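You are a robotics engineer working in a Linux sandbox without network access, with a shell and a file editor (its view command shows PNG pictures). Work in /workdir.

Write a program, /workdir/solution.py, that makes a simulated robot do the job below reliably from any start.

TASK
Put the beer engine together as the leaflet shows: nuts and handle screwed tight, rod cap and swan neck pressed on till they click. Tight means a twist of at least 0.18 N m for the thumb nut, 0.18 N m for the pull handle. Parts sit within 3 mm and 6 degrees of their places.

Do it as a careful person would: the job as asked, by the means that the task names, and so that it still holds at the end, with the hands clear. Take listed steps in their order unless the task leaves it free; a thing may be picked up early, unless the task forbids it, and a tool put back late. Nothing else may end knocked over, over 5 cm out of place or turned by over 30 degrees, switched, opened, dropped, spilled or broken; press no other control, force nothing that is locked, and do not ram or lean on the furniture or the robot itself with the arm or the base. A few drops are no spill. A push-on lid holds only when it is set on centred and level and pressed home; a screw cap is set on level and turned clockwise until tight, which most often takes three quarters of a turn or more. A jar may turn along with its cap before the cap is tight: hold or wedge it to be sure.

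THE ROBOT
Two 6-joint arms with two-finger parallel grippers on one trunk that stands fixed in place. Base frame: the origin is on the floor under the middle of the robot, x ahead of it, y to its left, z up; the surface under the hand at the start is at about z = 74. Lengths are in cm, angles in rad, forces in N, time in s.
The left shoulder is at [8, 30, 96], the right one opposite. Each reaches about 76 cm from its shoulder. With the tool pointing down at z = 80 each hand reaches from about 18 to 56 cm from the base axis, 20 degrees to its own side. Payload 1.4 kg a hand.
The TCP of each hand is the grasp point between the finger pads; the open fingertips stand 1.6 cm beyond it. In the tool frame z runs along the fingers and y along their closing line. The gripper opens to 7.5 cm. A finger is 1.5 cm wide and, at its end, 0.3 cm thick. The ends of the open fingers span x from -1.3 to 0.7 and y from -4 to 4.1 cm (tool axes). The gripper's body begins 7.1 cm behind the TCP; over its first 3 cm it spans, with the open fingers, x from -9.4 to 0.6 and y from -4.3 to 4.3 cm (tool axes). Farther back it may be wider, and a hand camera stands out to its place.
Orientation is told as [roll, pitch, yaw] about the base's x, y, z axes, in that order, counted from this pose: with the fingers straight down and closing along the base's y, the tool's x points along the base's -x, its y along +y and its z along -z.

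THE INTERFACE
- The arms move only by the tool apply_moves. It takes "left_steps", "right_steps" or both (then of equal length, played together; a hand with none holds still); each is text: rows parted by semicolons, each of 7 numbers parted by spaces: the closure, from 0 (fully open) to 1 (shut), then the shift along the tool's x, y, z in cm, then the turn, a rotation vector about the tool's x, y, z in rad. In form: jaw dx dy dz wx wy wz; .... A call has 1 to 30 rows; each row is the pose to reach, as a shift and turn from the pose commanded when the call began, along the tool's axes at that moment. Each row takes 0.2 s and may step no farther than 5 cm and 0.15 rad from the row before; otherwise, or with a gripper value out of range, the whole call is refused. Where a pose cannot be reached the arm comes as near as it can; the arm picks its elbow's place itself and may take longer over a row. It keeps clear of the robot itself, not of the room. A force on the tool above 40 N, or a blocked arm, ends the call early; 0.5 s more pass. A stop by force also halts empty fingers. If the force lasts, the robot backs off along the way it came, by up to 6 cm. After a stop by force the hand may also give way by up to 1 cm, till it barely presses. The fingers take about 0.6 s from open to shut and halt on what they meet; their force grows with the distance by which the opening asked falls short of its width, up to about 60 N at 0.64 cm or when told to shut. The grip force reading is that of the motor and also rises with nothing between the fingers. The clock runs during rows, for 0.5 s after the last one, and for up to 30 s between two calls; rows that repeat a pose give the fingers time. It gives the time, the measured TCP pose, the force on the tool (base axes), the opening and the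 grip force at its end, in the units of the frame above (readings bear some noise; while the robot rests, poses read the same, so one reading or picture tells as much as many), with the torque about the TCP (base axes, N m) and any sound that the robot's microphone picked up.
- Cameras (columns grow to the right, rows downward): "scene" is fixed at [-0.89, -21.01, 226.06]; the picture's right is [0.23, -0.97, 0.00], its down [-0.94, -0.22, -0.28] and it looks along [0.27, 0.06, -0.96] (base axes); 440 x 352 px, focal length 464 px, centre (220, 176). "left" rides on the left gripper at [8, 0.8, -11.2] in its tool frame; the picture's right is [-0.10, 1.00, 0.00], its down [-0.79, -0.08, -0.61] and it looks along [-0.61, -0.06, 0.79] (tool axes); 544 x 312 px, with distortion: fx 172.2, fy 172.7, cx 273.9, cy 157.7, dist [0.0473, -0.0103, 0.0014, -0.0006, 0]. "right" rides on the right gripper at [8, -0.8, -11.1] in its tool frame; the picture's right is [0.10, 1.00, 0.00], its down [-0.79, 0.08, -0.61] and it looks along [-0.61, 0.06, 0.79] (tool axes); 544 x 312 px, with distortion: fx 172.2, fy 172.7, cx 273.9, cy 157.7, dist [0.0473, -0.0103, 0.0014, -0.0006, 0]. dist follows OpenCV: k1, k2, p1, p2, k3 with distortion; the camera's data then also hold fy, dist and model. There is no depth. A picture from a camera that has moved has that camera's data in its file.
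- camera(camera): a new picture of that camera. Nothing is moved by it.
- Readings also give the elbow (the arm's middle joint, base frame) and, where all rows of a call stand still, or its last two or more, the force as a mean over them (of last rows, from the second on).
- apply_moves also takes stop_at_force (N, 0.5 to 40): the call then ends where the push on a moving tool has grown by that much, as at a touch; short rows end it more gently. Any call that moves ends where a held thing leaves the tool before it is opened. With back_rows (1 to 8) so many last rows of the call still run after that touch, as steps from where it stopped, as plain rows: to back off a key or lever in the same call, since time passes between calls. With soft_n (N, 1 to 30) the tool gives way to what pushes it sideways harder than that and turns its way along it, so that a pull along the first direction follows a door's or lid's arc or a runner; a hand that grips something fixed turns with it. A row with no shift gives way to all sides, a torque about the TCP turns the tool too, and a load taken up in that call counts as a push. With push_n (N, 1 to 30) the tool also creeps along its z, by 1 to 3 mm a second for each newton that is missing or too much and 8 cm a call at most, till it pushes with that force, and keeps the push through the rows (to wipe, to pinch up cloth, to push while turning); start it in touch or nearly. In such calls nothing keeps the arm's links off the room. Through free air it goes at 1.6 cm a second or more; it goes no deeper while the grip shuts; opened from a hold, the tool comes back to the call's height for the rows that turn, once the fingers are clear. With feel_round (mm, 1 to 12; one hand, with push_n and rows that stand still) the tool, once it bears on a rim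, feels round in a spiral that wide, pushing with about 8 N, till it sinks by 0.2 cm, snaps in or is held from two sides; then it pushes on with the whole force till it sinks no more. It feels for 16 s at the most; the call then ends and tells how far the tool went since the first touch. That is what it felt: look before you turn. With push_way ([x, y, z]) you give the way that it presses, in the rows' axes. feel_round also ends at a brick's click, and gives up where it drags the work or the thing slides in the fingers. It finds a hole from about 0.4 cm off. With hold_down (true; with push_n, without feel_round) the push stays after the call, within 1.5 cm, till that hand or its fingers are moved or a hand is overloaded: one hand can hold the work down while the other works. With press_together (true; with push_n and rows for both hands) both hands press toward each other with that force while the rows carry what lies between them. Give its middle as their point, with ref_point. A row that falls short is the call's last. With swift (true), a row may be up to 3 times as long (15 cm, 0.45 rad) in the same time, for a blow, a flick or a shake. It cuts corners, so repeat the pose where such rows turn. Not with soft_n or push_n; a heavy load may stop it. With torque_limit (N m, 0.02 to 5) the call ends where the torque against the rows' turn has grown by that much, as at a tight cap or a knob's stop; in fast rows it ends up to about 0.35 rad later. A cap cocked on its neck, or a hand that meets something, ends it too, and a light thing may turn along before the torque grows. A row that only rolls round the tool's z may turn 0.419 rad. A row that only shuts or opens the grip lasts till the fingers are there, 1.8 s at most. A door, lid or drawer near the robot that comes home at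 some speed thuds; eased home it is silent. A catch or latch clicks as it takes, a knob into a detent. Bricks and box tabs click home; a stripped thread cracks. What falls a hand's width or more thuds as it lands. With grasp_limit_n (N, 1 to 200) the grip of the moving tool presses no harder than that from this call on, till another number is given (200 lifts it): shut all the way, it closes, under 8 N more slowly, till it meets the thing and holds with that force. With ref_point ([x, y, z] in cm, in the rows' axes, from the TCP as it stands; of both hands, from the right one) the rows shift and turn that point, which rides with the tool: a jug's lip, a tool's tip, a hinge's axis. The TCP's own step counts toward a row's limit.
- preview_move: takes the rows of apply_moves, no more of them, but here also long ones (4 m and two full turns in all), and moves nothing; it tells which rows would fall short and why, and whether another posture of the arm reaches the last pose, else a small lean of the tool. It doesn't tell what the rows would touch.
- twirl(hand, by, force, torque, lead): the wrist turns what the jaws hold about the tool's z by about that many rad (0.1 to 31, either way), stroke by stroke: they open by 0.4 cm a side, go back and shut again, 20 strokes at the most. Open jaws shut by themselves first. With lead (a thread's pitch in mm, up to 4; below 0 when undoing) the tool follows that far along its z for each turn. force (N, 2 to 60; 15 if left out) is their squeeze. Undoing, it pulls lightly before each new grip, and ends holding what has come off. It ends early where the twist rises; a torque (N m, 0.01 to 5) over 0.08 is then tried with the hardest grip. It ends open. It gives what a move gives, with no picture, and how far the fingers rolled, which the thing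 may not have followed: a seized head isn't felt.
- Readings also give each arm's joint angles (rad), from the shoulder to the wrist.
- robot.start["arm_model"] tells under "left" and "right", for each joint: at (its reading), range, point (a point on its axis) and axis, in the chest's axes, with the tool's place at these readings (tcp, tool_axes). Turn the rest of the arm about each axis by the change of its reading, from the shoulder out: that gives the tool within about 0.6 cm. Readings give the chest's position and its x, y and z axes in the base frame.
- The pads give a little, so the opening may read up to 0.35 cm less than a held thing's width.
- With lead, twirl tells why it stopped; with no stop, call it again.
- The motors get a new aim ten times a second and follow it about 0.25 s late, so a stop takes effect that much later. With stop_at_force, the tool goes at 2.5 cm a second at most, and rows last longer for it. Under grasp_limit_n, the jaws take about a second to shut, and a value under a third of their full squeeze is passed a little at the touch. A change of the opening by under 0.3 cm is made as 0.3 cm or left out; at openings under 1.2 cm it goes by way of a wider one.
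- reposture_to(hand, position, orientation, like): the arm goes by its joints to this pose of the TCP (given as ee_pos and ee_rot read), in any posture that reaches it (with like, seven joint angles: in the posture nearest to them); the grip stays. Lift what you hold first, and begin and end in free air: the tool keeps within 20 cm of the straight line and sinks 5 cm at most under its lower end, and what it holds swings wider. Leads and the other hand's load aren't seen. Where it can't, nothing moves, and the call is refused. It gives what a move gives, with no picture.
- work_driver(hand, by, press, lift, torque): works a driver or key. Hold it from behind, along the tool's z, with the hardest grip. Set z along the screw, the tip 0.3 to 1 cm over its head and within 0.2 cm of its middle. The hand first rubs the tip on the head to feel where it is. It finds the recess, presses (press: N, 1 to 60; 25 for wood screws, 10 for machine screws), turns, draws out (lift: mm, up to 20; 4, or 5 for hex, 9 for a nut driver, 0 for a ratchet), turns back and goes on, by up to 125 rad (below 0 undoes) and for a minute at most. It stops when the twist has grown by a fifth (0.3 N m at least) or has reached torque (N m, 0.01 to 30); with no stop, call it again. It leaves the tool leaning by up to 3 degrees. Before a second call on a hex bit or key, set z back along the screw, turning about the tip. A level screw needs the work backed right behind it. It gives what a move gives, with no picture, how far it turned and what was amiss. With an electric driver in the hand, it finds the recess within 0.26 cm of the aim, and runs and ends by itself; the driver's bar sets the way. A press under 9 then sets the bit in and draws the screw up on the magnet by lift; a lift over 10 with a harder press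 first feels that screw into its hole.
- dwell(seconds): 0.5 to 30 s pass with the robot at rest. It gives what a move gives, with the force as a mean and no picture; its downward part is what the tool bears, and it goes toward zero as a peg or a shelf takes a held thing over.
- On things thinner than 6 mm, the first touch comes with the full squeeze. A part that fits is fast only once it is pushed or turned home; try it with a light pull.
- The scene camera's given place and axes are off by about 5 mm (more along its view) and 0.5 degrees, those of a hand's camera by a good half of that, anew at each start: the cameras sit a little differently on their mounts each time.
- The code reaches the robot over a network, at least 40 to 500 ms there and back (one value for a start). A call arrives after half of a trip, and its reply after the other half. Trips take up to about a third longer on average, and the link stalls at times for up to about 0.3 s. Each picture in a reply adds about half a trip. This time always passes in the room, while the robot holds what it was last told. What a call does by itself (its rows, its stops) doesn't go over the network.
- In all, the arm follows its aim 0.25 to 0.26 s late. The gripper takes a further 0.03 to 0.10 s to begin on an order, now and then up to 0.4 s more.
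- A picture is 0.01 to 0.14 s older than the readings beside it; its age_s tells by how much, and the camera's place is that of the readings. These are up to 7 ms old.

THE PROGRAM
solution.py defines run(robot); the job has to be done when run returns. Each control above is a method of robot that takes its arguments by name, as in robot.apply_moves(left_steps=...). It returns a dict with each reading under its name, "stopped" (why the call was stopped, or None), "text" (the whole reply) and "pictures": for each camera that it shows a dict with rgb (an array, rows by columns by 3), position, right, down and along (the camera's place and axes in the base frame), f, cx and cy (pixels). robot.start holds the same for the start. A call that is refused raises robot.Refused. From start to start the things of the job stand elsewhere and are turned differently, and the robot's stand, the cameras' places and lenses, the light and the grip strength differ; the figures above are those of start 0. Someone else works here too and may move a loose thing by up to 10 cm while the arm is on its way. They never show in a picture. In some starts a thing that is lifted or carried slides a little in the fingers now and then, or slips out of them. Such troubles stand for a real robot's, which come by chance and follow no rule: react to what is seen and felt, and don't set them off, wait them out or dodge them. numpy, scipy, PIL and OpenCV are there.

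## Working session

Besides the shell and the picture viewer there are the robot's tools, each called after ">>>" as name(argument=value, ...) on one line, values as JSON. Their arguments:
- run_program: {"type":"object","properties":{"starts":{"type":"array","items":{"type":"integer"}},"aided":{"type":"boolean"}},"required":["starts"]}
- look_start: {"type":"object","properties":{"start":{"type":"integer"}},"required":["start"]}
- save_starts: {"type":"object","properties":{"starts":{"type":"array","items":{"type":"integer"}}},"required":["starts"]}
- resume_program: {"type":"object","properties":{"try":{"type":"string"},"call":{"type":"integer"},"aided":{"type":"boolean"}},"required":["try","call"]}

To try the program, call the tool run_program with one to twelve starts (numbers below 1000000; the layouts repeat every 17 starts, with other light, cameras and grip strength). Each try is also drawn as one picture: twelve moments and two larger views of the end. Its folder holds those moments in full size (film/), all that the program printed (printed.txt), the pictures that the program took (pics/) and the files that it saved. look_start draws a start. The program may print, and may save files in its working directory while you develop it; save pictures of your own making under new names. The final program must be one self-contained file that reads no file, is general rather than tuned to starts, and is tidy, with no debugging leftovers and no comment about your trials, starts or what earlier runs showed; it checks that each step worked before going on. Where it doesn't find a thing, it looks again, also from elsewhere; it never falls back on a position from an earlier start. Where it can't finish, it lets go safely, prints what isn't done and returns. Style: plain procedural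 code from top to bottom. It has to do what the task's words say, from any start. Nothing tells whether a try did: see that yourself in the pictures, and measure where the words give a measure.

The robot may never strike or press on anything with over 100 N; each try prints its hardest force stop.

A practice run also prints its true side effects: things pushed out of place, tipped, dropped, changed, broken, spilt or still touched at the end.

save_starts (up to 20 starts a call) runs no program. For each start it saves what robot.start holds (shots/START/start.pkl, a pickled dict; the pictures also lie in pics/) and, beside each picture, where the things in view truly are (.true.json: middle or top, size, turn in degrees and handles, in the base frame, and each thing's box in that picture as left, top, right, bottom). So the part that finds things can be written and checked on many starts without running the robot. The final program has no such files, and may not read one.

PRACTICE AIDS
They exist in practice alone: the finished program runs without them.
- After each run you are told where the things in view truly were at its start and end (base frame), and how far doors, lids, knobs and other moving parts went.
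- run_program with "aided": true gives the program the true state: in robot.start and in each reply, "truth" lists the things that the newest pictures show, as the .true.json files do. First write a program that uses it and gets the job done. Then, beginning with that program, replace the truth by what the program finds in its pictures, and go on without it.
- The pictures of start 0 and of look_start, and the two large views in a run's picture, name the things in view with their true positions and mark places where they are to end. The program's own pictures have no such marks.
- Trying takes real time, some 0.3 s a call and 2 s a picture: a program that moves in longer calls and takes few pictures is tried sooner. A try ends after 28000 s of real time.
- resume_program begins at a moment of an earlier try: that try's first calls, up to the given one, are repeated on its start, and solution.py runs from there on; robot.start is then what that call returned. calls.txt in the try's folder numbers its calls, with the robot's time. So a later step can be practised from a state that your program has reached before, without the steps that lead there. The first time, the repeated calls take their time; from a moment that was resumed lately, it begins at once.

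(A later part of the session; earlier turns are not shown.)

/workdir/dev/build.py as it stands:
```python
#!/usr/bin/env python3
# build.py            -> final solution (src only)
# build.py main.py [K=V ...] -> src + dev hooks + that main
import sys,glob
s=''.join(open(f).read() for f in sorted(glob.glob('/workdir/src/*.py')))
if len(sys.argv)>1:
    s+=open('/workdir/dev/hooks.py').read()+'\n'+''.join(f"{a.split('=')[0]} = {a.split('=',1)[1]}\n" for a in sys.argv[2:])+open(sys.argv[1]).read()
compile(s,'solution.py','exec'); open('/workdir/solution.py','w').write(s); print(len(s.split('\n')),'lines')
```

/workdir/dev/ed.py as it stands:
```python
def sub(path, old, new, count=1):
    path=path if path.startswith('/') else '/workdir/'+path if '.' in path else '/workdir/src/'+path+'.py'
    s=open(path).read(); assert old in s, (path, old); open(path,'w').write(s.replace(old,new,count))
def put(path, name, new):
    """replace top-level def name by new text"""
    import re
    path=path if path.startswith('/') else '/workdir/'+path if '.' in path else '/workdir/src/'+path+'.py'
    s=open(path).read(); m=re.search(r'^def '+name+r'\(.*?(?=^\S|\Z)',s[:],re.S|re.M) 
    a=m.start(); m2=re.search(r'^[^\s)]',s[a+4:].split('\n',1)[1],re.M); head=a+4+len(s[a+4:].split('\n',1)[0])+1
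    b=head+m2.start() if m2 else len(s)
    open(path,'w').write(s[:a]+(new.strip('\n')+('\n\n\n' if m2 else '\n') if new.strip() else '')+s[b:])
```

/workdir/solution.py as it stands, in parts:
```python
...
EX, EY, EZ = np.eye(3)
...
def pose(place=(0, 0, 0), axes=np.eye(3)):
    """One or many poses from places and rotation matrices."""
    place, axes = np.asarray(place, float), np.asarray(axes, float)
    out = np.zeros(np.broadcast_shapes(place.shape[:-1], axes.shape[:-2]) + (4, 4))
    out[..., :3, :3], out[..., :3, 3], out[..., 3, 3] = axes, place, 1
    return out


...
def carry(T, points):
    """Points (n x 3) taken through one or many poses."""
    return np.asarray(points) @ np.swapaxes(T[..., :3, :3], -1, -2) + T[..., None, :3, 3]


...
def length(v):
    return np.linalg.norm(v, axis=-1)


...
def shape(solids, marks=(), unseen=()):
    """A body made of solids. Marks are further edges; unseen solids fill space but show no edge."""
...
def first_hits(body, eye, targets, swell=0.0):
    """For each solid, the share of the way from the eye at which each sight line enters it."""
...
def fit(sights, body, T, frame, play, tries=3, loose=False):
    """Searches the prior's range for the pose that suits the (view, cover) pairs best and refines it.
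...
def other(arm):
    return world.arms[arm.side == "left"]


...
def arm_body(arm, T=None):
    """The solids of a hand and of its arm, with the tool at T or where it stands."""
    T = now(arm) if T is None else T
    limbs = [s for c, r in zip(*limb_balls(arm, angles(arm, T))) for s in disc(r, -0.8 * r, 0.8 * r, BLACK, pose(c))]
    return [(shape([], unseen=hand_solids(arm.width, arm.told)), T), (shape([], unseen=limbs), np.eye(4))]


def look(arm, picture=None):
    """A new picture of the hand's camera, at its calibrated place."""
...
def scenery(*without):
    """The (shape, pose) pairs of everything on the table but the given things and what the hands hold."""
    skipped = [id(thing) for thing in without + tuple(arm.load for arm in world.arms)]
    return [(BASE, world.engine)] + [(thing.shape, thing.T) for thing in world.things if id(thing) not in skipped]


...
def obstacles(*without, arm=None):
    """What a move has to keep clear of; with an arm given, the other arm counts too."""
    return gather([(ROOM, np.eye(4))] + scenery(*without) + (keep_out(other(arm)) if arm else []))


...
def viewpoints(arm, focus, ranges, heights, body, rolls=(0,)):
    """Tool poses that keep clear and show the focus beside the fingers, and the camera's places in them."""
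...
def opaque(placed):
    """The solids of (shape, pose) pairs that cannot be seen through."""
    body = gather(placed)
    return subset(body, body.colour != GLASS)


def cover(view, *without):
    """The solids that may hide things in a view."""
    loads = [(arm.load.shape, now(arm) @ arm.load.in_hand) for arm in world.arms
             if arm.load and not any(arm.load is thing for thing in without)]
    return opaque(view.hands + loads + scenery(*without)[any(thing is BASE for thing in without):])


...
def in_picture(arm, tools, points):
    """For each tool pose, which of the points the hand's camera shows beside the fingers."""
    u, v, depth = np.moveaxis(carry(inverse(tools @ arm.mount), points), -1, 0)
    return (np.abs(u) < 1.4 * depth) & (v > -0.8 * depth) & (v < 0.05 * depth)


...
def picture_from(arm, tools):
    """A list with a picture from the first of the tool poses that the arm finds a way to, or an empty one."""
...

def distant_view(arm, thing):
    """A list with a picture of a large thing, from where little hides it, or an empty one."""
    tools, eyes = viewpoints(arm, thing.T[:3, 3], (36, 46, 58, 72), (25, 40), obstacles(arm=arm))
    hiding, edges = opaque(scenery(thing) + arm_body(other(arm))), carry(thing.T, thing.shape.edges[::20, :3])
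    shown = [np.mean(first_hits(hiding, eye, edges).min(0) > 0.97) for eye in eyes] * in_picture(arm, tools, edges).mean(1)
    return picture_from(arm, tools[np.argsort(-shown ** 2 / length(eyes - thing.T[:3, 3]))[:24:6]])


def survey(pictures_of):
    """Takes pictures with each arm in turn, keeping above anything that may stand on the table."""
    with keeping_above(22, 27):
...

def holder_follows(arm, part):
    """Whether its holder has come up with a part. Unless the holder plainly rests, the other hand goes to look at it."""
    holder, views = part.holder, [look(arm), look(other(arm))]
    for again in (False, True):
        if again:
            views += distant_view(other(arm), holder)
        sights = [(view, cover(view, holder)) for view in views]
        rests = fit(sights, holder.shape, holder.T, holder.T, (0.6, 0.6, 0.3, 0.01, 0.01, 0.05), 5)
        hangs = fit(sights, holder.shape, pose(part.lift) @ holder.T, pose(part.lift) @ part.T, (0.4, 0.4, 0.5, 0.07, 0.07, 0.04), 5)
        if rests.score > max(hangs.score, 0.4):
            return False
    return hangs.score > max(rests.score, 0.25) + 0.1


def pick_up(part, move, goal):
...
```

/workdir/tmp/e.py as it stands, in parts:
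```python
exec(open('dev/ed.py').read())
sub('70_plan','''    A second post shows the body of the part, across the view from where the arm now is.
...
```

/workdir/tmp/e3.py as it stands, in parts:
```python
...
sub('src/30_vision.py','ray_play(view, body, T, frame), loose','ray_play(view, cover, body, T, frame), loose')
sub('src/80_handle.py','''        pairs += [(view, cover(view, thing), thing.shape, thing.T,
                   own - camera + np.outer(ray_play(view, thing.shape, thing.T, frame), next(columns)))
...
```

View /workdir/tmp/a.png

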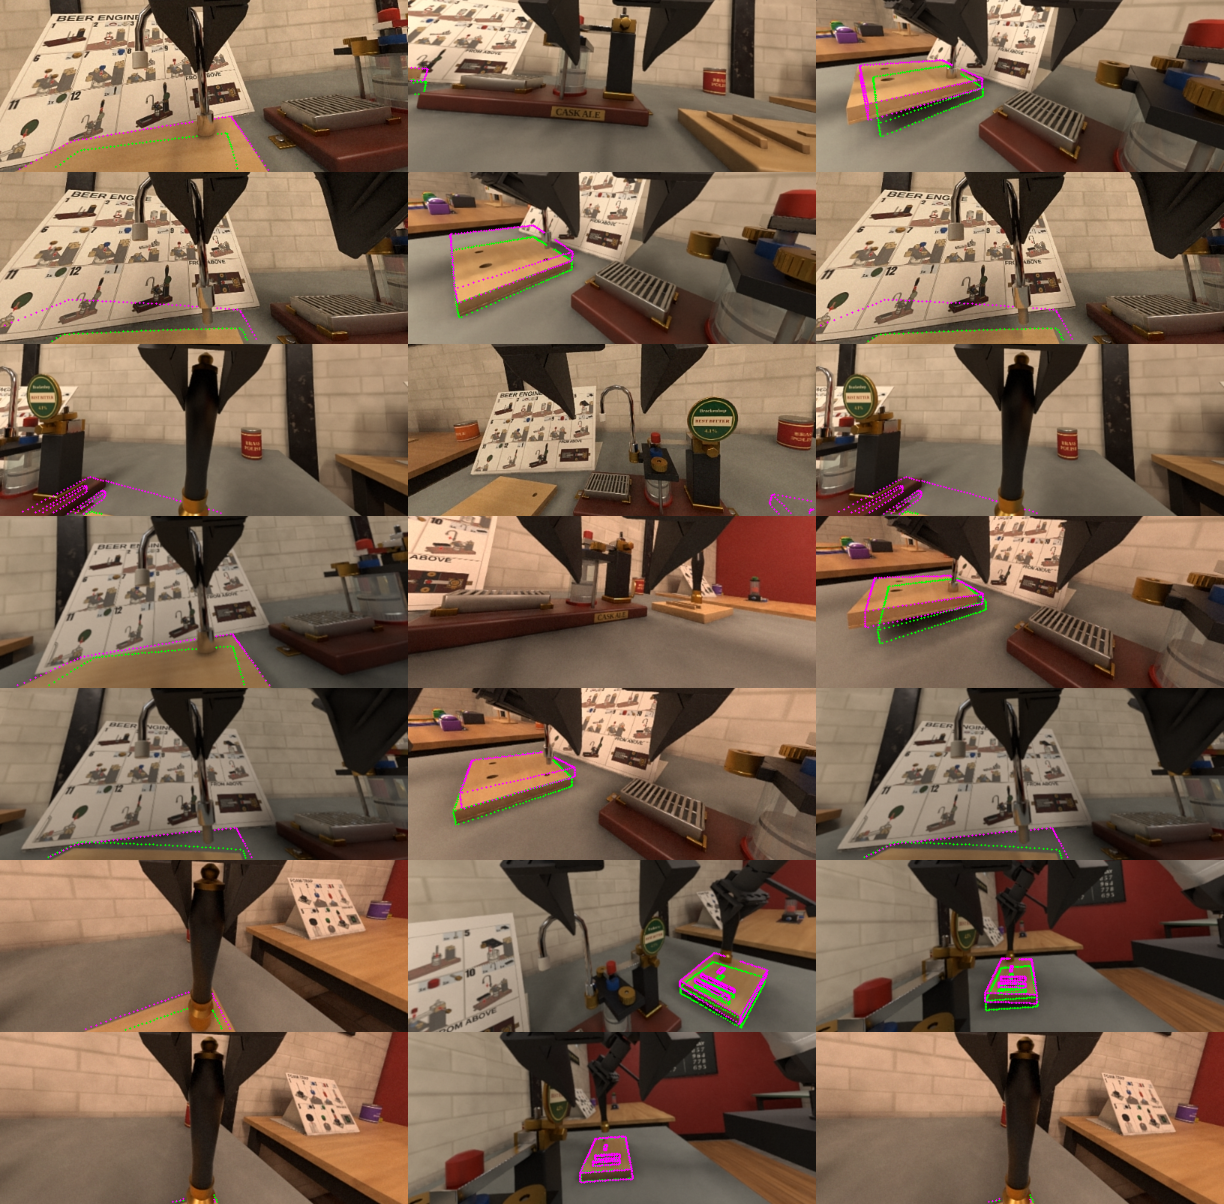

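```bash
cd /workdir && python3 - <<'EOF'
exec(open('dev/ed.py').read())
put('80_handle','holder_follows','''
def holder_follows(arm, part):
    """Whether its holder has come up with a part. Unless the holder plainly rests, the other hand goes to look at it."""
    holder, up, views = part.holder, pose(part.lift - EZ), [look(arm), look(other(arm))]
    for again in (False, True):
        if again:
            views += distant_view(other(arm), holder)
        sights = [(view, cover(view, holder)) for view in views]
        rests = fit(sights, holder.shape, holder.T, holder.T, (0.6, 0.6, 0.3, 0.01, 0.01, 0.08), 5)
        hangs = fit(sights, holder.shape, up @ holder.T, up @ part.T, (0.5, 0.5, 0.6, 0.09, 0.09, 0.06), 8)
        if rests.score > max(hangs.score - 0.1, 0.4):
            return False
    return hangs.score > max(rests.score, 0.25) + 0.1
''')
put('78_survey','distant_view','''
def distant_view(arm, thing):
    """A list with a picture of a large thing, from where little hides it, or an empty one."""
    tools, eyes = viewpoints(arm, thing.T[:3, 3], (36, 46, 58, 72), (25, 40), obstacles(arm=arm))
    if not len(tools):
        return []
    hiding, edges = opaque(scenery(thing) + arm_body(other(arm))), carry(thing.T, thing.shape.edges[::20, :3])
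    shown = [np.mean(first_hits(hiding, eye, edges).min(0) > 0.97) for eye in eyes] * in_picture(arm, tools, edges).mean(1)
    return picture_from(arm, tools[np.argsort(-shown ** 2 / length(eyes - thing.T[:3, 3]))[:24:6]])
''')
import cv2,numpy as np
cv2.imwrite('tmp/a.png',np.vstack([cv2.imread(f'runs/062_start{s}/film.png')[600:] for s in (137,138)]))
EOF
python3 dev/build.py; rm -rf tmp/src_067; cp -r src tmp/src_067; diff -r tmp/src_061 src | grep -c '^[<>]'; python3 -m pyflakes solution.py 2>&1 | head; for s in 137 138; do ls runs/062_start$s/pics/*.png | xargs -n1 basename | sort -n | tail -4 | tr '\n' ' '; done
```

```text
2621 lines
55
python3.13: No module named pyflakes
1087_left.png 1088_right.png 1095_left.png 1096_right.png 1100_left.png 1101_right.png 1108_left.png 1109_right.png 
```

View /workdir/tmp/a.png

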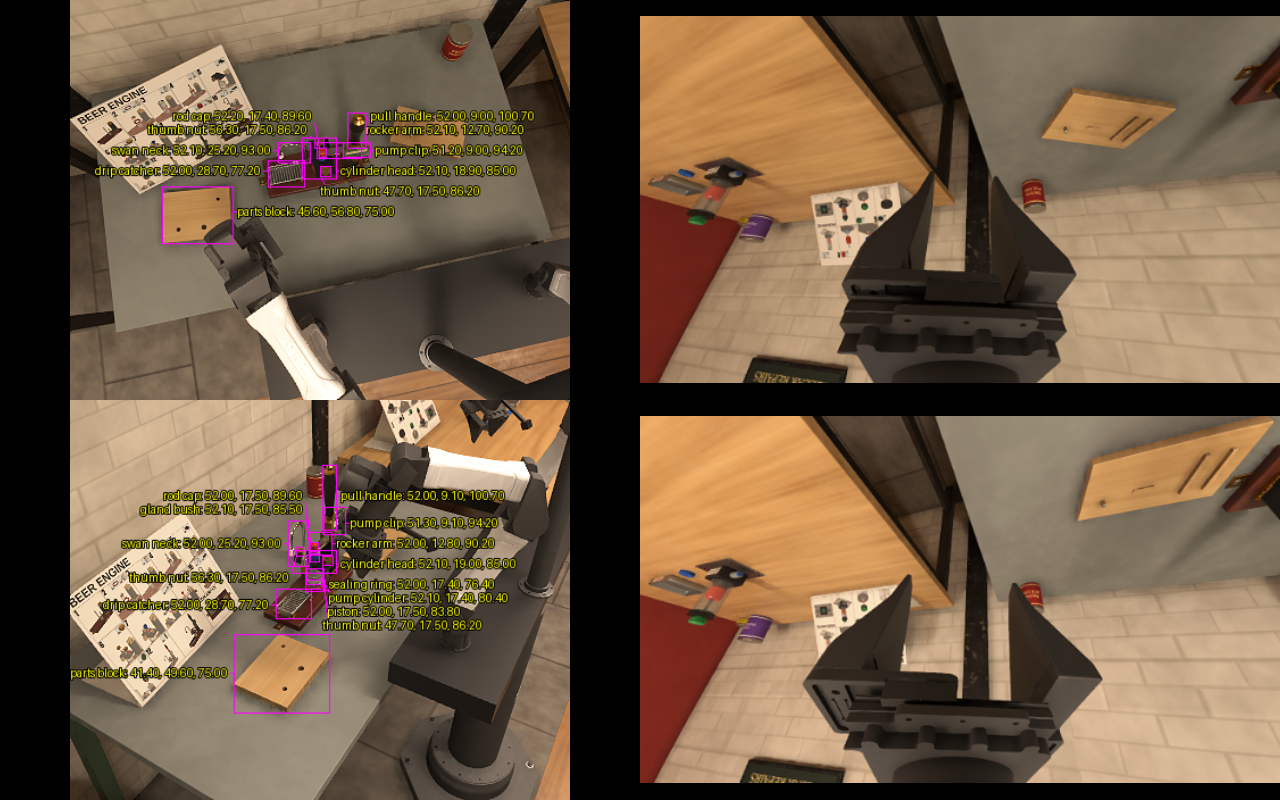

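>>> run_program(starts=[146,147,148,149,150,151,152,153,154,155,156,157], aided=false)

```text
start 146: the program ran to its end; ended at 2217 s after 1109 calls; force stops 0; side effects: none; picture: runs/067_start146/film.png
truly, at the start (base frame, cm): inlet poppet middle [32.8, 37.0, 75.3], turned -163.0 degrees; sealing ring middle [50.1, -18.8, 77.0], turned -89.0 degrees; pump cylinder middle [50.3, 55.2, 77.7], turned 121.0 degrees; piston middle [29.2, 50.8, 80.0], turned -133.0 degrees; cylinder head middle [40.0, -0.2, 75.3], turned 104.0 degrees; gland bush middle [40.7, 20.2, 75.1], turned -178.0 degrees; rocker arm middle [76.8, -21.1, 76.6], turned 105.0 degrees; pivot pin middle [49.0, -26.8, 76.8], turned -89.0 degrees; drip catcher middle [29.0, 20.1, 75.0], turned 92.0 degrees; pump clip middle [31.0, -40.0, 78.2], turned -123.0 degrees; thumb nut middle [31.8, -17.5, 74.8], turned 23.0 degrees; thumb nut middle [44.9, -9.8, 74.8], turned 87.0 degrees; rod cap middle [32.7, -22.9, 74.9], turned 39.0 degrees; swan neck middle [49.9, 32.0, 82.6], turned -106.0 degrees; pull handle middle [52.3, -32.8, 85.5], turned -89.0 degrees; parts block middle [46.9, 36.0, 75.0], turned -106.0 degrees
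truly, at the end (base frame, cm): sealing ring middle [57.0, 2.5, 76.4], turned -81.0 degrees; pump cylinder middle [57.0, 2.5, 80.4], turned 53.0 degrees; piston middle [57.1, 2.4, 83.8], turned 98.0 degrees; cylinder head middle [57.0, 3.9, 85.0], turned -90.0 degrees; gland bush middle [57.0, 2.4, 85.5], turned 169.0 degrees; rocker arm middle [57.1, -2.3, 90.2], turned -91.0 degrees; pivot pin middle [56.3, -6.0, 88.8], turned -90.0 degrees; drip catcher middle [56.9, 13.7, 77.2], turned 90.0 degrees; pump clip middle [56.3, -6.1, 94.2], turned -91.0 degrees; thumb nut middle [52.7, 2.5, 86.2], turned -18.0 degrees; thumb nut middle [61.3, 2.5, 86.2], turned 161.0 degrees; rod cap middle [57.1, 2.4, 89.6], turned 152.0 degrees; swan neck middle [56.9, 10.2, 93.0], turned -88.0 degrees; pull handle middle [57.0, -6.1, 100.7], turned -66.0 degrees; parts block middle [46.9, 36.1, 75.0], turned -106.0 degrees; peg board middle [50.2, -25.3, 75.7], turned -89.0 degrees
rocker arm: the rocker arm does not go home
swan neck: the swan neck points past the drip catcher
The beer engine is put together.

start 147: the program ran to its end; ended at 1850 s after 1150 calls; force stops 0; side effects: none; picture: runs/067_start147/film.png
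truly, at the start (base frame, cm): inlet poppet middle [47.4, 39.9, 75.2], turned 163.0 degrees; sealing ring middle [49.6, -36.9, 77.0], turned -89.0 degrees; pump cylinder middle [35.6, 37.9, 77.7], turned -57.0 degrees; piston middle [45.1, 7.2, 80.0], turned 28.0 degrees; cylinder head middle [34.4, -29.7, 75.3], turned -85.0 degrees; gland bush middle [25.3, 3.8, 75.1], turned 131.0 degrees; rocker arm middle [30.2, -44.6, 76.6], turned -140.0 degrees; pivot pin middle [48.5, -44.9, 76.8], turned -89.0 degrees; drip catcher middle [34.1, -2.0, 75.0], turned -122.0 degrees; pump clip middle [75.8, -43.3, 78.2], turned -34.0 degrees; thumb nut middle [36.1, 15.5, 74.8], turned 95.0 degrees; thumb nut middle [27.2, -11.1, 74.8], turned -122.0 degrees; rod cap middle [36.4, 7.9, 74.9], turned -144.0 degrees; swan neck middle [53.0, 22.7, 82.6], turned -95.0 degrees; pull handle middle [51.8, -50.9, 85.5], turned -89.0 degrees; parts block middle [49.3, 26.1, 75.0], turned -95.0 degrees
truly, at the end (base frame, cm): sealing ring middle [57.0, -12.6, 76.4], turned -65.0 degrees; pump cylinder middle [57.1, -12.5, 80.4], turned -95.0 degrees; piston middle [57.0, -12.5, 83.8], turned 40.0 degrees; cylinder head middle [57.1, -11.0, 85.0], turned -91.0 degrees; gland bush middle [57.0, -12.5, 85.5], turned 44.0 degrees; rocker arm middle [57.0, -17.2, 90.2], turned -91.0 degrees; pivot pin middle [56.3, -20.9, 88.8], turned -90.0 degrees; drip catcher middle [57.0, -1.3, 77.2], turned -90.0 degrees; pump clip middle [56.3, -20.9, 94.2], turned -91.0 degrees; thumb nut middle [52.7, -12.5, 86.2], turned -21.0 degrees; thumb nut middle [61.3, -12.5, 86.2], turned 172.0 degrees; rod cap middle [57.0, -12.5, 89.6], turned 180.0 degrees; swan neck middle [57.1, -4.8, 93.0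], turned -91.0 degrees; pull handle middle [57.0, -20.9, 100.7], turned -46.0 degrees; peg board middle [49.7, -43.4, 75.7], turned -89.0 degrees; parts block middle [49.2, 26.1, 75.0], turned -96.0 degrees
pivot pin: the pivot pin does not go home
pivot pin: the pivot pin does not go home
The beer engine is put together.

start 148: the program ran to its end; ended at 2121 s after 1447 calls; force stops 0; side effects: none; picture: runs/067_start148/film.png
truly, at the start (base frame, cm): inlet poppet middle [27.7, 35.8, 75.3], turned -110.0 degrees; sealing ring middle [47.4, -25.2, 77.0], turned -92.0 degrees; pump cylinder middle [62.8, 24.8, 77.7], turned -123.0 degrees; piston middle [42.2, 20.7, 80.0], turned 71.0 degrees; cylinder head middle [31.6, -28.8, 75.3], turned -38.0 degrees; gland bush middle [32.9, 39.7, 75.1], turned -125.0 degrees; rocker arm middle [45.9, -49.7, 76.6], turned -178.0 degrees; pivot pin middle [45.9, -33.2, 76.8], turned -92.0 degrees; drip catcher middle [26.9, 15.9, 75.0], turned -70.0 degrees; pump clip middle [48.8, -13.9, 78.2], turned -142.0 degrees; thumb nut middle [45.7, 9.8, 74.8], turned 81.0 degrees; thumb nut middle [58.2, -20.2, 74.8], turned 101.0 degrees; rod cap middle [34.7, 32.3, 74.9], turned -96.0 degrees; swan neck middle [52.5, 33.0, 82.6], turned -90.0 degrees; pull handle middle [48.9, -39.3, 85.5], turned -92.0 degrees; peg board middle [47.2, -31.7, 75.7], turned -92.0 degrees
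truly, at the end (base frame, cm): sealing ring middle [56.9, -2.5, 76.4], turned -88.0 degrees; pump cylinder middle [57.0, -2.5, 80.4], turned -171.0 degrees; piston middle [57.0, -2.5, 83.8], turned 10.0 degrees; cylinder head middle [57.0, -1.0, 85.0], turned -91.0 degrees; gland bush middle [57.1, -2.5, 85.5], turned -136.0 degrees; rocker arm middle [57.1, -7.2, 90.2], turned -91.0 degrees; pivot pin middle [56.3, -11.0, 88.8], turned -91.0 degrees; drip catcher middle [57.0, 8.7, 77.2], turned -90.0 degrees; pump clip middle [56.3, -11.0, 94.2], turned -92.0 degrees; thumb nut middle [61.3, -2.5, 86.2], turned 69.0 degrees; thumb nut middle [52.7, -2.5, 86.2], turned 111.0 degrees; rod cap middle [57.1, -2.5, 89.6], turned -56.0 degrees; swan neck middle [57.0, 5.2, 93.0], turned -89.0 degrees; pull handle middle [57.0, -11.0, 100.7], turned 29.0 degrees; peg board middle [47.2, -31.8, 75.7], turned -92.0 degrees; parts block middle [48.5, 36.0, 75.0], turned -90.0 degrees
swan neck: the swan neck points past the drip catcher
pull handle: the pull handle has turned in the hand
pull handle: the pull handle has turned in the hand
pull handle: the pull handle has turned in the hand
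The beer engine is put together.

start 149: the program ran to its end; ended at 1772 s after 1021 calls; force stops 0; side effects: none; picture: runs/067_start149/film.png
truly, at the start (base frame, cm): inlet poppet middle [38.3, 63.6, 75.3], turned 64.0 degrees; sealing ring middle [51.5, -13.4, 77.0], turned -94.0 degrees; pump cylinder middle [30.1, 38.7, 77.7], turned 24.0 degrees; piston middle [48.4, 18.7, 80.0], turned -87.0 degrees; cylinder head middle [32.7, -1.4, 75.3], turned 168.0 degrees; gland bush middle [51.7, 29.9, 75.1], turned 68.0 degrees; rocker arm middle [35.5, -15.7, 76.6], turned -31.0 degrees; pivot pin middle [49.7, -21.3, 76.8], turned -94.0 degrees; drip catcher middle [31.8, 12.6, 75.0], turned -59.0 degrees; pump clip middle [35.1, -26.7, 78.2], turned -48.0 degrees; thumb nut middle [39.8, 20.7, 74.8], turned 99.0 degrees; thumb nut middle [27.2, -25.7, 74.8], turned 150.0 degrees; rod cap middle [47.2, 25.3, 74.9], turned 132.0 degrees; swan neck middle [52.7, 42.2, 82.6], turned -91.0 degrees; pull handle middle [52.5, -27.5, 85.5], turned -94.0 degrees; peg board middle [51.0, -19.9, 75.7], turned -94.0 degrees
truly, at the end (base frame, cm): sealing ring middle [57.0, 7.4, 76.4], turned -86.0 degrees; pump cylinder middle [57.0, 7.4, 80.4], turned -82.0 degrees; piston middle [57.1, 7.5, 83.8], turned -144.0 degrees; cylinder head middle [57.1, 9.0, 85.0], turned -90.0 degrees; gland bush middle [57.1, 7.4, 85.5], turned 46.0 degrees; rocker arm middle [57.1, 2.7, 90.2], turned -91.0 degrees; pivot pin middle [56.3, -1.1, 88.8], turned -90.0 degrees; drip catcher middle [56.9, 18.7, 77.2], turned -90.0 degrees; pump clip middle [56.3, -1.1, 94.2], turned -92.0 degrees; thumb nut middle [61.3, 7.5, 86.2], turned -171.0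 degrees; thumb nut middle [52.7, 7.5, 86.2], turned 126.0 degrees; rod cap middle [57.2, 7.4, 89.6], turned 109.0 degrees; swan neck middle [56.9, 15.2, 93.0], turned -88.0 degrees; pull handle middle [57.0, -1.1, 100.7], turned -18.0 degrees; parts block middle [48.8, 45.4, 75.0], turned -91.0 degrees; peg board middle [51.1, -19.9, 75.7], turned -94.0 degrees
thumb nut: the left arm stopped in row 5 (left hand): the held thing left the tool; the commanded pose is now the measured one
The beer engine is put together.

start 150: the program ran to its end; ended at 2255 s after 1159 calls; force stops 1, the hardest at 40 N; side effects: none; picture: runs/067_start150/film.png
truly, at the start (base frame, cm): inlet poppet middle [39.7, 56.8, 75.3], turned -155.0 degrees; sealing ring middle [55.0, -15.0, 77.0], turned -90.0 degrees; pump cylinder middle [41.0, 24.8, 77.7], turned -67.0 degrees; piston middle [50.3, 8.4, 80.0], turned -162.0 degrees; cylinder head middle [37.0, -16.3, 75.3], turned -76.0 degrees; gland bush middle [38.2, 44.9, 75.1], turned 177.0 degrees; rocker arm middle [37.8, -32.7, 76.6], turned 179.0 degrees; pivot pin middle [53.8, -23.0, 76.8], turned -90.0 degrees; drip catcher middle [35.9, 35.5, 75.0], turned -127.0 degrees; pump clip middle [75.4, -33.7, 78.2], turned -42.0 degrees; thumb nut middle [35.0, 15.2, 74.8], turned -8.0 degrees; thumb nut middle [42.6, 14.9, 74.8], turned 56.0 degrees; rod cap middle [33.7, 7.3, 74.9], turned -64.0 degrees; swan neck middle [69.8, 43.5, 82.6], turned -78.0 degrees; pull handle middle [57.0, -29.0, 85.5], turned -90.0 degrees
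truly, at the end (base frame, cm): sealing ring middle [62.0, 7.4, 76.4], turned -90.0 degrees; pump cylinder middle [62.0, 7.5, 80.4], turned -143.0 degrees; piston middle [62.1, 7.5, 83.8], turned -151.0 degrees; cylinder head middle [62.1, 8.9, 85.0], turned -90.0 degrees; gland bush middle [62.1, 7.5, 85.5], turned 48.0 degrees; rocker arm middle [62.1, 2.6, 90.2], turned -91.0 degrees; pivot pin middle [61.3, -1.1, 88.8], turned -90.0 degrees; drip catcher middle [62.0, 18.7, 77.2], turned 90.0 degrees; pump clip middle [61.3, -1.1, 94.2], turned -91.0 degrees; thumb nut middle [57.7, 7.5, 86.2], turned -75.0 degrees; thumb nut middle [66.3, 7.5, 86.2], turned 68.0 degrees; rod cap middle [62.1, 7.5, 89.6], turned 30.0 degrees; swan neck middle [61.9, 15.1, 93.0], turned -88.0 degrees; pull handle middle [62.0, -1.1, 100.7], turned -52.0 degrees
survey: the engine is not in sight
pump clip: the pump clip is not where it was
The beer engine is put together.

start 151: the program ran to its end; ended at 1851 s after 1158 calls; force stops 0; side effects: none; picture: runs/067_start151/film.png
truly, at the start (base frame, cm): inlet poppet middle [35.0, 6.4, 75.3], turned 11.0 degrees; sealing ring middle [58.1, -39.7, 77.0], turned -89.0 degrees; pump cylinder middle [39.7, 35.0, 77.7], turned -160.0 degrees; piston middle [51.4, -13.8, 80.0], turned 10.0 degrees; cylinder head middle [36.4, -26.2, 75.3], turned -7.0 degrees; gland bush middle [65.6, 18.2, 75.1], turned -39.0 degrees; rocker arm middle [41.5, -41.6, 76.6], turned 50.0 degrees; pivot pin middle [57.1, -47.7, 76.8], turned -89.0 degrees; drip catcher middle [45.5, 2.8, 75.0], turned -173.0 degrees; pump clip middle [43.1, -61.9, 78.2], turned -67.0 degrees; thumb nut middle [31.6, -7.7, 74.8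], turned 116.0 degrees; thumb nut middle [52.4, -6.8, 74.8], turned 3.0 degrees; rod cap middle [43.7, -14.4, 74.9], turned 158.0 degrees; swan neck middle [57.8, 17.7, 82.6], turned -86.0 degrees; pull handle middle [60.4, -53.7, 85.5], turned -89.0 degrees; parts block middle [53.6, 20.5, 75.0], turned -86.0 degrees
truly, at the end (base frame, cm): sealing ring middle [61.9, -12.5, 76.4], turned -62.0 degrees; pump cylinder middle [62.0, -12.5, 80.4], turned -147.0 degrees; piston middle [62.0, -12.5, 83.8], turned -9.0 degrees; cylinder head middle [61.9, -11.1, 85.0], turned -90.0 degrees; gland bush middle [62.0, -12.5, 85.5], turned -135.0 degrees; rocker arm middle [62.0, -17.3, 90.2], turned -90.0 degrees; pivot pin middle [61.3, -21.0, 88.8], turned -90.0 degrees; drip catcher middle [62.0, -1.3, 77.2], turned 91.0 degrees; pump clip middle [61.3, -21.0, 94.2], turned -90.0 degrees; thumb nut middle [57.7, -12.5, 86.2], turned 49.0 degrees; thumb nut middle [66.3, -12.5, 86.2], turned 9.0 degrees; rod cap middle [62.0, -12.5, 89.6], turned -106.0 degrees; swan neck middle [61.8, -4.9, 93.0], turned -88.0 degrees; pull handle middle [62.0, -21.0, 100.7], turned -43.0 degrees
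gland bush: the gland bush is not where it was
gland bush: the left arm stopped in row 5 (left hand): the held thing left the tool; the commanded pose is now the measured one
The beer engine is put together.

start 152: the program ran to its end; ended at 1816 s after 1117 calls; force stops 0; side effects: none; picture: runs/067_start152/film.png
truly, at the start (base frame, cm): inlet poppet middle [54.3, 43.8, 75.3], turned 41.0 degrees; sealing ring middle [60.3, -38.0, 77.0], turned -98.0 degrees; pump cylinder middle [37.7, 20.8, 77.7], turned 8.0 degrees; piston middle [49.4, -8.2, 80.0], turned -15.0 degrees; cylinder head middle [38.3, -24.5, 75.3], turned 70.0 degrees; gland bush middle [32.9, 11.7, 75.1], turned -1.0 degrees; rocker arm middle [32.9, -53.8, 76.6], turned 99.0 degrees; pivot pin middle [58.0, -45.7, 76.8], turned -98.0 degrees; drip catcher middle [37.8, -5.2, 75.0], turned 114.0 degrees; pump clip middle [41.7, -54.5, 78.2], turned 73.0 degrees; thumb nut middle [52.9, -27.4, 74.8], turned 152.0 degrees; thumb nut middle [33.1, -42.6, 74.8], turned -104.0 degrees; rod cap middle [48.3, -17.6, 74.9], turned -97.0 degrees; swan neck middle [55.3, 15.8, 82.6], turned -96.0 degrees; pull handle middle [60.2, -52.1, 85.5], turned -98.0 degrees; parts block middle [51.7, 19.3, 75.0], turned -96.0 degrees
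truly, at the end (base frame, cm): sealing ring middle [62.0, -12.5, 76.4], turned -161.0 degrees; pump cylinder middle [62.0, -12.5, 80.4], turned -48.0 degrees; piston middle [62.0, -12.5, 83.8], turned 1.0 degrees; cylinder head middle [62.0, -11.0, 85.0], turned -91.0 degrees; gland bush middle [62.0, -12.4, 85.5], turned -46.0 degrees; rocker arm middle [62.0, -17.3, 90.2], turned -90.0 degrees; pivot pin middle [61.3, -21.0, 88.8], turned -90.0 degrees; drip catcher middle [61.9, -1.3, 77.2], turned 90.0 degrees; pump clip middle [61.2, -21.0, 94.2], turned -91.0 degrees; thumb nut middle [66.3, -12.5, 86.2], turned -170.0 degrees; thumb nut middle [57.7, -12.5, 86.2], turned 3.0 degrees; rod cap middle [62.0, -12.4, 89.6], turned -26.0 degrees; swan neck middle [62.0, -4.8, 93.0], turned -88.0 degrees; pull handle middle [62.0, -21.0, 100.7], turned -52.0 degrees; parts block middle [51.6, 19.4, 75.0], turned -96.0 degrees
sealing ring: the right arm stopped in row 1 (right hand): the held thing left the tool; the commanded pose is now the measured one
cylinder head: the cylinder head is not where it was
The beer engine is put together.

start 153: the program ran to its end; ended at 2379 s after 1348 calls; force stops 0; side effects: none; picture: runs/067_start153/film.png
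truly, at the start (base frame, cm): inlet poppet middle [52.8, 7.1, 75.3], turned 36.0 degrees; sealing ring middle [60.5, -37.6, 77.0], turned -125.0 degrees; pump cylinder middle [66.9, 21.0, 77.7], turned -22.0 degrees; piston middle [32.1, 18.8, 80.0], turned -102.0 degrees; cylinder head middle [29.5, -37.7, 75.3], turned -100.0 degrees; gland bush middle [55.7, 41.4, 75.1], turned 25.0 degrees; rocker arm middle [29.8, -51.0, 76.6], turned -107.0 degrees; pivot pin middle [55.0, -43.5, 76.8], turned -125.0 degrees; drip catcher middle [31.3, -2.8, 75.0], turned 122.0 degrees; pump clip middle [38.4, -53.3, 78.2], turned 77.0 degrees; thumb nut middle [40.7, 1.4, 74.8], turned -141.0 degrees; thumb nut middle [45.9, -5.9, 74.8], turned 58.0 degrees; rod cap middle [25.0, -20.3, 74.9], turned -51.0 degrees; swan neck middle [52.5, 17.8, 82.6], turned -96.0 degrees; pull handle middle [54.2, -50.3, 85.5], turned -125.0 degrees; parts block middle [48.8, 21.3, 75.0], turned -96.0 degrees
truly, at the end (base frame, cm): sealing ring middle [57.1, -12.6, 76.4], turned 160.0 degrees; pump cylinder middle [57.1, -12.5, 80.4], turned -25.0 degrees; piston middle [57.1, -12.6, 83.8], turned -114.0 degrees; cylinder head middle [57.1, -11.1, 85.0], turned -90.0 degrees; gland bush middle [57.1, -12.6, 85.5], turned -7.0 degrees; rocker arm middle [57.1, -17.3, 90.2], turned -90.0 degrees; pivot pin middle [56.3, -21.0, 88.8], turned -90.0 degrees; drip catcher middle [56.9, -1.3, 77.2], turned 90.0 degrees; pump clip middle [38.4, -53.3, 78.2], turned 77.0 degrees; thumb nut middle [52.7, -12.5, 86.2], turned 164.0 degrees; thumb nut middle [61.3, -12.5, 86.2], turned 94.0 degrees; rod cap middle [57.1, -12.6, 89.6], turned -138.0 degrees; swan neck middle [56.9, -4.8,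 93.0], turned -86.0 degrees; pull handle middle [54.2, -50.3, 85.5], turned -125.0 degrees; parts block middle [48.7, 21.3, 75.0], turned -96.0 degrees; peg board middle [56.8, -43.0, 75.7], turned -125.0 degrees
thumb nut: the thumb nut is not where it was
swan neck: the swan neck points past the drip catcher
swan neck: the swan neck points past the drip catcher
swan neck: the swan neck points past the drip catcher
swan neck: the swan neck points past the drip catcher
swan neck: the swan neck points past the drip catcher
swan neck: the swan neck points past the drip catcher
swan neck: the swan neck points past the drip catcher
swan neck: the swan neck points past the drip catcher
swan neck: the swan neck points past the drip catcher
Stopped, as the swan neck could not be fitted. Not fitted: swan neck, pump clip, pull handle.

start 154: the program ran to its end; ended at 2106 s after 1278 calls; force stops 0; side effects: none; picture: runs/067_start154/film.png
truly, at the start (base frame, cm): inlet poppet middle [40.1, 27.6, 75.3], turned 133.0 degrees; sealing ring middle [59.2, -11.2, 77.0], turned -117.0 degrees; pump cylinder middle [24.4, 30.1, 77.7], turned -57.0 degrees; piston middle [42.6, 40.8, 80.0], turned -73.0 degrees; cylinder head middle [36.4, 8.6, 75.3], turned -78.0 degrees; gland bush middle [21.0, 37.1, 75.1], turned -20.0 degrees; rocker arm middle [29.7, -11.5, 76.6], turned -163.0 degrees; pivot pin middle [54.5, -17.8, 76.8], turned -117.0 degrees; drip catcher middle [34.1, 37.4, 75.0], turned -83.0 degrees; pump clip middle [40.1, -29.4, 78.2], turned 64.0 degrees; thumb nut middle [35.3, 28.5, 74.8], turned -91.0 degrees; thumb nut middle [25.8, 22.9, 74.8], turned 50.0 degrees; rod cap middle [47.6, -1.3, 74.9], turned 45.0 degrees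; swan neck middle [49.2, 53.4, 82.6], turned -96.0 degrees; pull handle middle [54.6, -24.6, 85.5], turned -117.0 degrees; peg board middle [56.2, -17.0, 75.7], turned -117.0 degrees
truly, at the end (base frame, cm): cylinder head middle [52.0, 18.9, 85.0], turned -90.0 degrees; gland bush middle [52.1, 17.5, 85.5], turned 124.0 degrees; rocker arm middle [52.1, 12.7, 90.2], turned -91.0 degrees; pivot pin middle [51.3, 8.9, 88.8], turned -90.0 degrees; drip catcher middle [52.0, 28.7, 77.2], turned 90.0 degrees; pump clip middle [51.2, 9.0, 94.2], turned -91.0 degrees; thumb nut middle [56.3, 17.5, 86.2], turned 41.0 degrees; thumb nut middle [47.7, 17.5, 86.2], turned 86.0 degrees; rod cap middle [52.1, 17.4, 89.6], turned 15.0 degrees; swan neck middle [52.0, 25.1, 93.0], turned -90.0 degrees; pull handle middle [52.0, 9.0, 100.7], turned -103.0 degrees; parts block middle [45.6, 56.9, 75.0], turned -96.0 degrees
pump cylinder: the pump cylinder is not where it was
thumb nut: the thumb nut does not get tight
The beer engine is put together.

start 155: the program ran to its end; ended at 1667 s after 1025 calls; force stops 0; side effects: none; picture: runs/067_start155/film.png
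truly, at the start (base frame, cm): inlet poppet middle [35.3, 35.7, 75.3], turned -104.0 degrees; sealing ring middle [46.5, -4.2, 77.0], turned -91.0 degrees; pump cylinder middle [57.1, 50.0, 77.7], turned 124.0 degrees; piston middle [28.1, 18.6, 80.0], turned -89.0 degrees; cylinder head middle [28.9, 8.2, 75.3], turned -66.0 degrees; gland bush middle [24.4, 63.4, 75.1], turned 73.0 degrees; rocker arm middle [59.0, -29.2, 76.6], turned 9.0 degrees; pivot pin middle [45.1, -12.1, 76.8], turned -91.0 degrees; drip catcher middle [24.1, 28.5, 75.0], turned -86.0 degrees; pump clip middle [39.8, -29.3, 78.2], turned -47.0 degrees; thumb nut middle [57.7, 1.7, 74.8], turned -66.0 degrees; thumb nut middle [39.7, 22.7, 74.8], turned 19.0 degrees; rod cap middle [30.6, 28.7, 74.9], turned -167.0 degrees; swan neck middle [45.5, 46.6, 82.6], turned -88.0 degrees; pull handle middle [48.2, -18.2, 85.5], turned -91.0 degrees; peg board middle [46.4, -10.7, 75.7], turned -91.0 degrees
truly, at the end (base frame, cm): cylinder head middle [52.1, 19.0, 85.0], turned -90.0 degrees; rocker arm middle [52.0, 12.8, 90.2], turned -91.0 degrees; drip catcher middle [52.1, 28.7, 77.2], turned -90.0 degrees; pump clip middle [51.3, 9.0, 94.2], turned -92.0 degrees; thumb nut middle [47.7, 17.5, 86.2], turned -115.0 degrees; thumb nut middle [56.3, 17.5, 86.2], turned 129.0 degrees; rod cap middle [52.1, 17.5, 89.6], turned -107.0 degrees; swan neck middle [52.0, 25.2, 93.0], turned -89.0 degrees; pull handle middle [52.0, 9.0, 100.7], turned -53.0 degrees; parts block middle [41.4, 49.6, 75.0], turned -88.0 degrees
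The beer engine is put together.

start 156: the program ran to its end; ended at 2307 s after 1090 calls; force stops 0; side effects: none; picture: runs/067_start156/film.png
truly, at the start (base frame, cm): inlet poppet middle [66.4, 46.5, 75.3], turned 8.0 degrees; sealing ring middle [52.7, -18.8, 77.0], turned -66.0 degrees; pump cylinder middle [34.0, 31.7, 77.7], turned 52.0 degrees; piston middle [45.1, 13.5, 80.0], turned 145.0 degrees; cylinder head middle [37.6, -9.8, 75.3], turned 20.0 degrees; gland bush middle [43.7, 21.8, 75.1], turned 47.0 degrees; rocker arm middle [30.9, -25.8, 76.6], turned -76.0 degrees; pivot pin middle [54.8, -26.6, 76.8], turned -66.0 degrees; drip catcher middle [35.7, 48.8, 75.0], turned 172.0 degrees; pump clip middle [39.8, -35.5, 78.2], turned -48.0 degrees; thumb nut middle [46.7, 6.0, 74.8], turned 71.0 degrees; thumb nut middle [51.5, -1.8, 74.8], turned 35.0 degrees; rod cap middle [31.2, 10.2, 74.9], turned 39.0 degrees; swan neck middle [57.2, 35.9, 82.6], turned -90.0 degrees; pull handle middle [60.2, -30.9, 85.5], turned -66.0 degrees; peg board middle [55.3, -24.8, 75.7], turned -66.0 degrees
truly, at the end (base frame, cm): sealing ring middle [62.0, 7.5, 76.4], turned -90.0 degrees; pump cylinder middle [62.0, 7.4, 80.4], turned 107.0 degrees; piston middle [62.1, 7.5, 83.8], turned 125.0 degrees; cylinder head middle [62.0, 8.9, 85.0], turned -90.0 degrees; gland bush middle [62.1, 7.5, 85.5], turned -45.0 degrees; rocker arm middle [62.1, 2.8, 90.2], turned -91.0 degrees; pivot pin middle [61.2, -1.0, 88.8], turned -87.0 degrees; drip catcher middle [61.9, 18.7, 77.2], turned 90.0 degrees; pump clip middle [61.3, -1.0, 94.2], turned -90.0 degrees; thumb nut middle [57.7, 7.5, 86.2], turned 57.0 degrees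; thumb nut middle [66.3, 7.5, 86.2], turned 110.0 degrees; rod cap middle [62.1, 7.5, 89.6], turned 132.0 degrees; swan neck middle [62.0, 15.2, 93.0], turned -89.0 degrees; pull handle middle [62.0, -0.9, 100.7], turned -29.0 degrees; parts block middle [53.2, 39.0, 75.0], turned -90.0 degrees
pull handle: the right arm stopped in row 18 (right hand): the held thing left the tool; the commanded pose is now the measured one
pull handle: the right arm stopped in row 23 (right hand): the held thing left the tool; the commanded pose is now the measured one
pull handle: the right arm stopped in row 23 (right hand): the held thing left the tool; the commanded pose is now the measured one
The beer engine is put together.

start 157: the program ran to its end; ended at 1943 s after 1171 calls; force stops 0; side effects: none; picture: runs/067_start157/film.png
truly, at the start (base frame, cm): inlet poppet middle [66.2, 22.6, 75.3], turned -44.0 degrees; sealing ring middle [50.0, -20.0, 77.0], turned -90.0 degrees; pump cylinder middle [28.6, 51.4, 77.7], turned -72.0 degrees; piston middle [38.1, 26.1, 80.0], turned 116.0 degrees; cylinder head middle [32.8, -25.1, 75.3], turned 166.0 degrees; gland bush middle [43.8, 10.1, 75.1], turned 112.0 degrees; rocker arm middle [45.0, -47.7, 76.6], turned 151.0 degrees; pivot pin middle [48.8, -28.0, 76.8], turned -90.0 degrees; drip catcher middle [32.0, 15.9, 75.0], turned -155.0 degrees; pump clip middle [63.1, -27.4, 78.2], turned -146.0 degrees; thumb nut middle [37.5, 2.7, 74.8], turned -31.0 degrees; thumb nut middle [39.4, -6.5, 74.8], turned -7.0 degrees; rod cap middle [46.3, -12.0, 74.9], turned 35.0 degrees; swan neck middle [58.9, 40.4, 82.6], turned -71.0 degrees; pull handle middle [52.0, -34.0, 85.5], turned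 -90.0 degrees; parts block middle [54.2, 42.0, 75.0], turned -71.0 degrees
truly, at the end (base frame, cm): sealing ring middle [57.0, 2.5, 76.4], turned -98.0 degrees; pump cylinder middle [57.0, 2.4, 80.4], turned 147.0 degrees; piston middle [57.1, 2.4, 83.8], turned 43.0 degrees; cylinder head middle [57.1, 4.0, 85.0], turned -90.0 degrees; gland bush middle [57.1, 2.4, 85.5], turned 108.0 degrees; rocker arm middle [57.1, -2.3, 90.2], turned -91.0 degrees; pivot pin middle [56.3, -6.0, 88.8], turned -90.0 degrees; drip catcher middle [57.0, 13.7, 77.2], turned 90.0 degrees; pump clip middle [56.3, -6.0, 94.2], turned -91.0 degrees; thumb nut middle [61.3, 2.5, 86.2], turned 105.0 degrees; thumb nut middle [52.7, 2.5, 86.2], turned 29.0 degrees; rod cap middle [57.1, 2.4, 89.6], turned 37.0 degrees; swan neck middle [56.9, 10.2, 93.0], turned -88.0 degrees; pull handle middle [57.0, -6.0, 100.7], turned -21.0 degrees; peg board middle [50.0, -26.5, 75.7], turned -90.0 degrees; parts block middle [54.1, 42.0, 75.0], turned -71.0 degrees
inlet poppet: the inlet poppet does not go home
inlet poppet: the inlet poppet does not go home
pump cylinder: the pump cylinder is not where it was
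The beer engine is put together.
```

```bash
cd /workdir; awk '/^def spout_angle/{p=1} p' src/86_finish.py; for f in seat_stands plan_move; do awk "/^def $f\\(/{p=1;print;next} p&&/^(def |# ---|@)/{exit} p" src/70_plan.py | grep -v '^$' | cut -c1-170; done; grep -A12 "^def neck_shape" src/40_models.py; python3 dev/pm.py 67:153 1290 1400 3 4 0.6
```

```text
def spout_angle(part):
    """How far the swan neck is turned on its seat, by pictures from several sides."""
    part.T = seat = world.engine @ part.seat
    part.T = fit(seat_sights(close_views(part), part), part.shape, seat, seat, (0.06, 0.06, 0.1, 0.008, 0.008, 0.08), 8, True).T
    return heading(inverse(seat) @ part.T)


def check_spout(part):
    """A swan neck that has clicked does not turn, so it has to come off again if it points the wrong way."""
    if abs(spout_angle(part)) > 3.2 * DEG:
        part.doubts += 2
        raise Trouble(f"the {part.name} points past the drip catcher")
def seat_stands(arm, part, step, G, widths):
    """Like stands, for each way in which the part may lean as it comes to its seat."""
    seats = world.engine @ step.seat @ step.leans
    score, tools, backs = (np.concatenate(column) for column in zip(*(
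        stands(arm, part, seat[None], G, widths, (step.entries[0] + 1.5) * way_out(step), step.wider, 1, step)
        for seat in seats)))
    askew = length(untwist((step.leans[:, None] @ part.kind.spins).reshape(-1, 4, 4))[:, 3:]).reshape(len(seats), -1)
    return score * (1 - askew.min(1, keepdims=True) / (25 * DEG)), tools, backs
def plan_move(part, step):
    """The best next move of a part. One that is hard to get at and lies loose may be taken askew."""
    moves = [best_move(part, step, 0)]
    for swivel in (0.15, 0.27, 0.38):
        if not any(move.easy for move in moves) and len(part.kind.spins) <= 2 and length(part.lift) < 2.6:
            moves += [best_move(part, step, swivel), best_move(part, step, -swivel)]
    move = max(moves, key=lambda move: move.score)
    if move.score <= 0:
        raise Trouble(f"no grip brings the {part.name} to its place")
    return move
def neck_shape():
    bow = [(3.24 * np.cos(a) - 3.24, 0, 12.81 + 3.26 * np.sin(a)) for a in np.linspace(0, np.pi, 7)]
    return shape(disc(0.86, 1.57, 3.44, STEEL) + pipe([(0, 0, 3.44)] + bow + [(-6.47, 0, 10.25)], 0.4, STEEL)
                 + disc(0.74, 8.64, 10.25, WHITE, shift(-6.47)) + disc(0.5, 0, 1.58, STEEL))


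def clip_shape():
    rims = [circle(r, shift(0, y, 4.45) @ SIDEWAYS, 1.14) for r, y in ((3.46, -2.85), (3.46, -3.19), (3.2, -3.22))]
    square = loop([(-0.81, -0.81, 1.13), (0.81, -0.81, 1.13), (0.81, 0.81, 1.13), (-0.81, 0.81, 1.13)])
    oval = [s for z, r in ((3.75, 3.2), (4.45, 3.43), (5.15, 3.2))
            for y0, y1, colour in ((2.85, 3.1, BRASS), (3.1, 3.19, GREEN))
            for s in disc(r, y0, y1, colour, shift(z=z) @ SIDEWAYS)]
    return shape(disc(1.5, 0, 1.13, BRASS) + box(-1, 1, -3.19, -1.1, 0, 1.13, BRASS), rims + square, oval)
16
```

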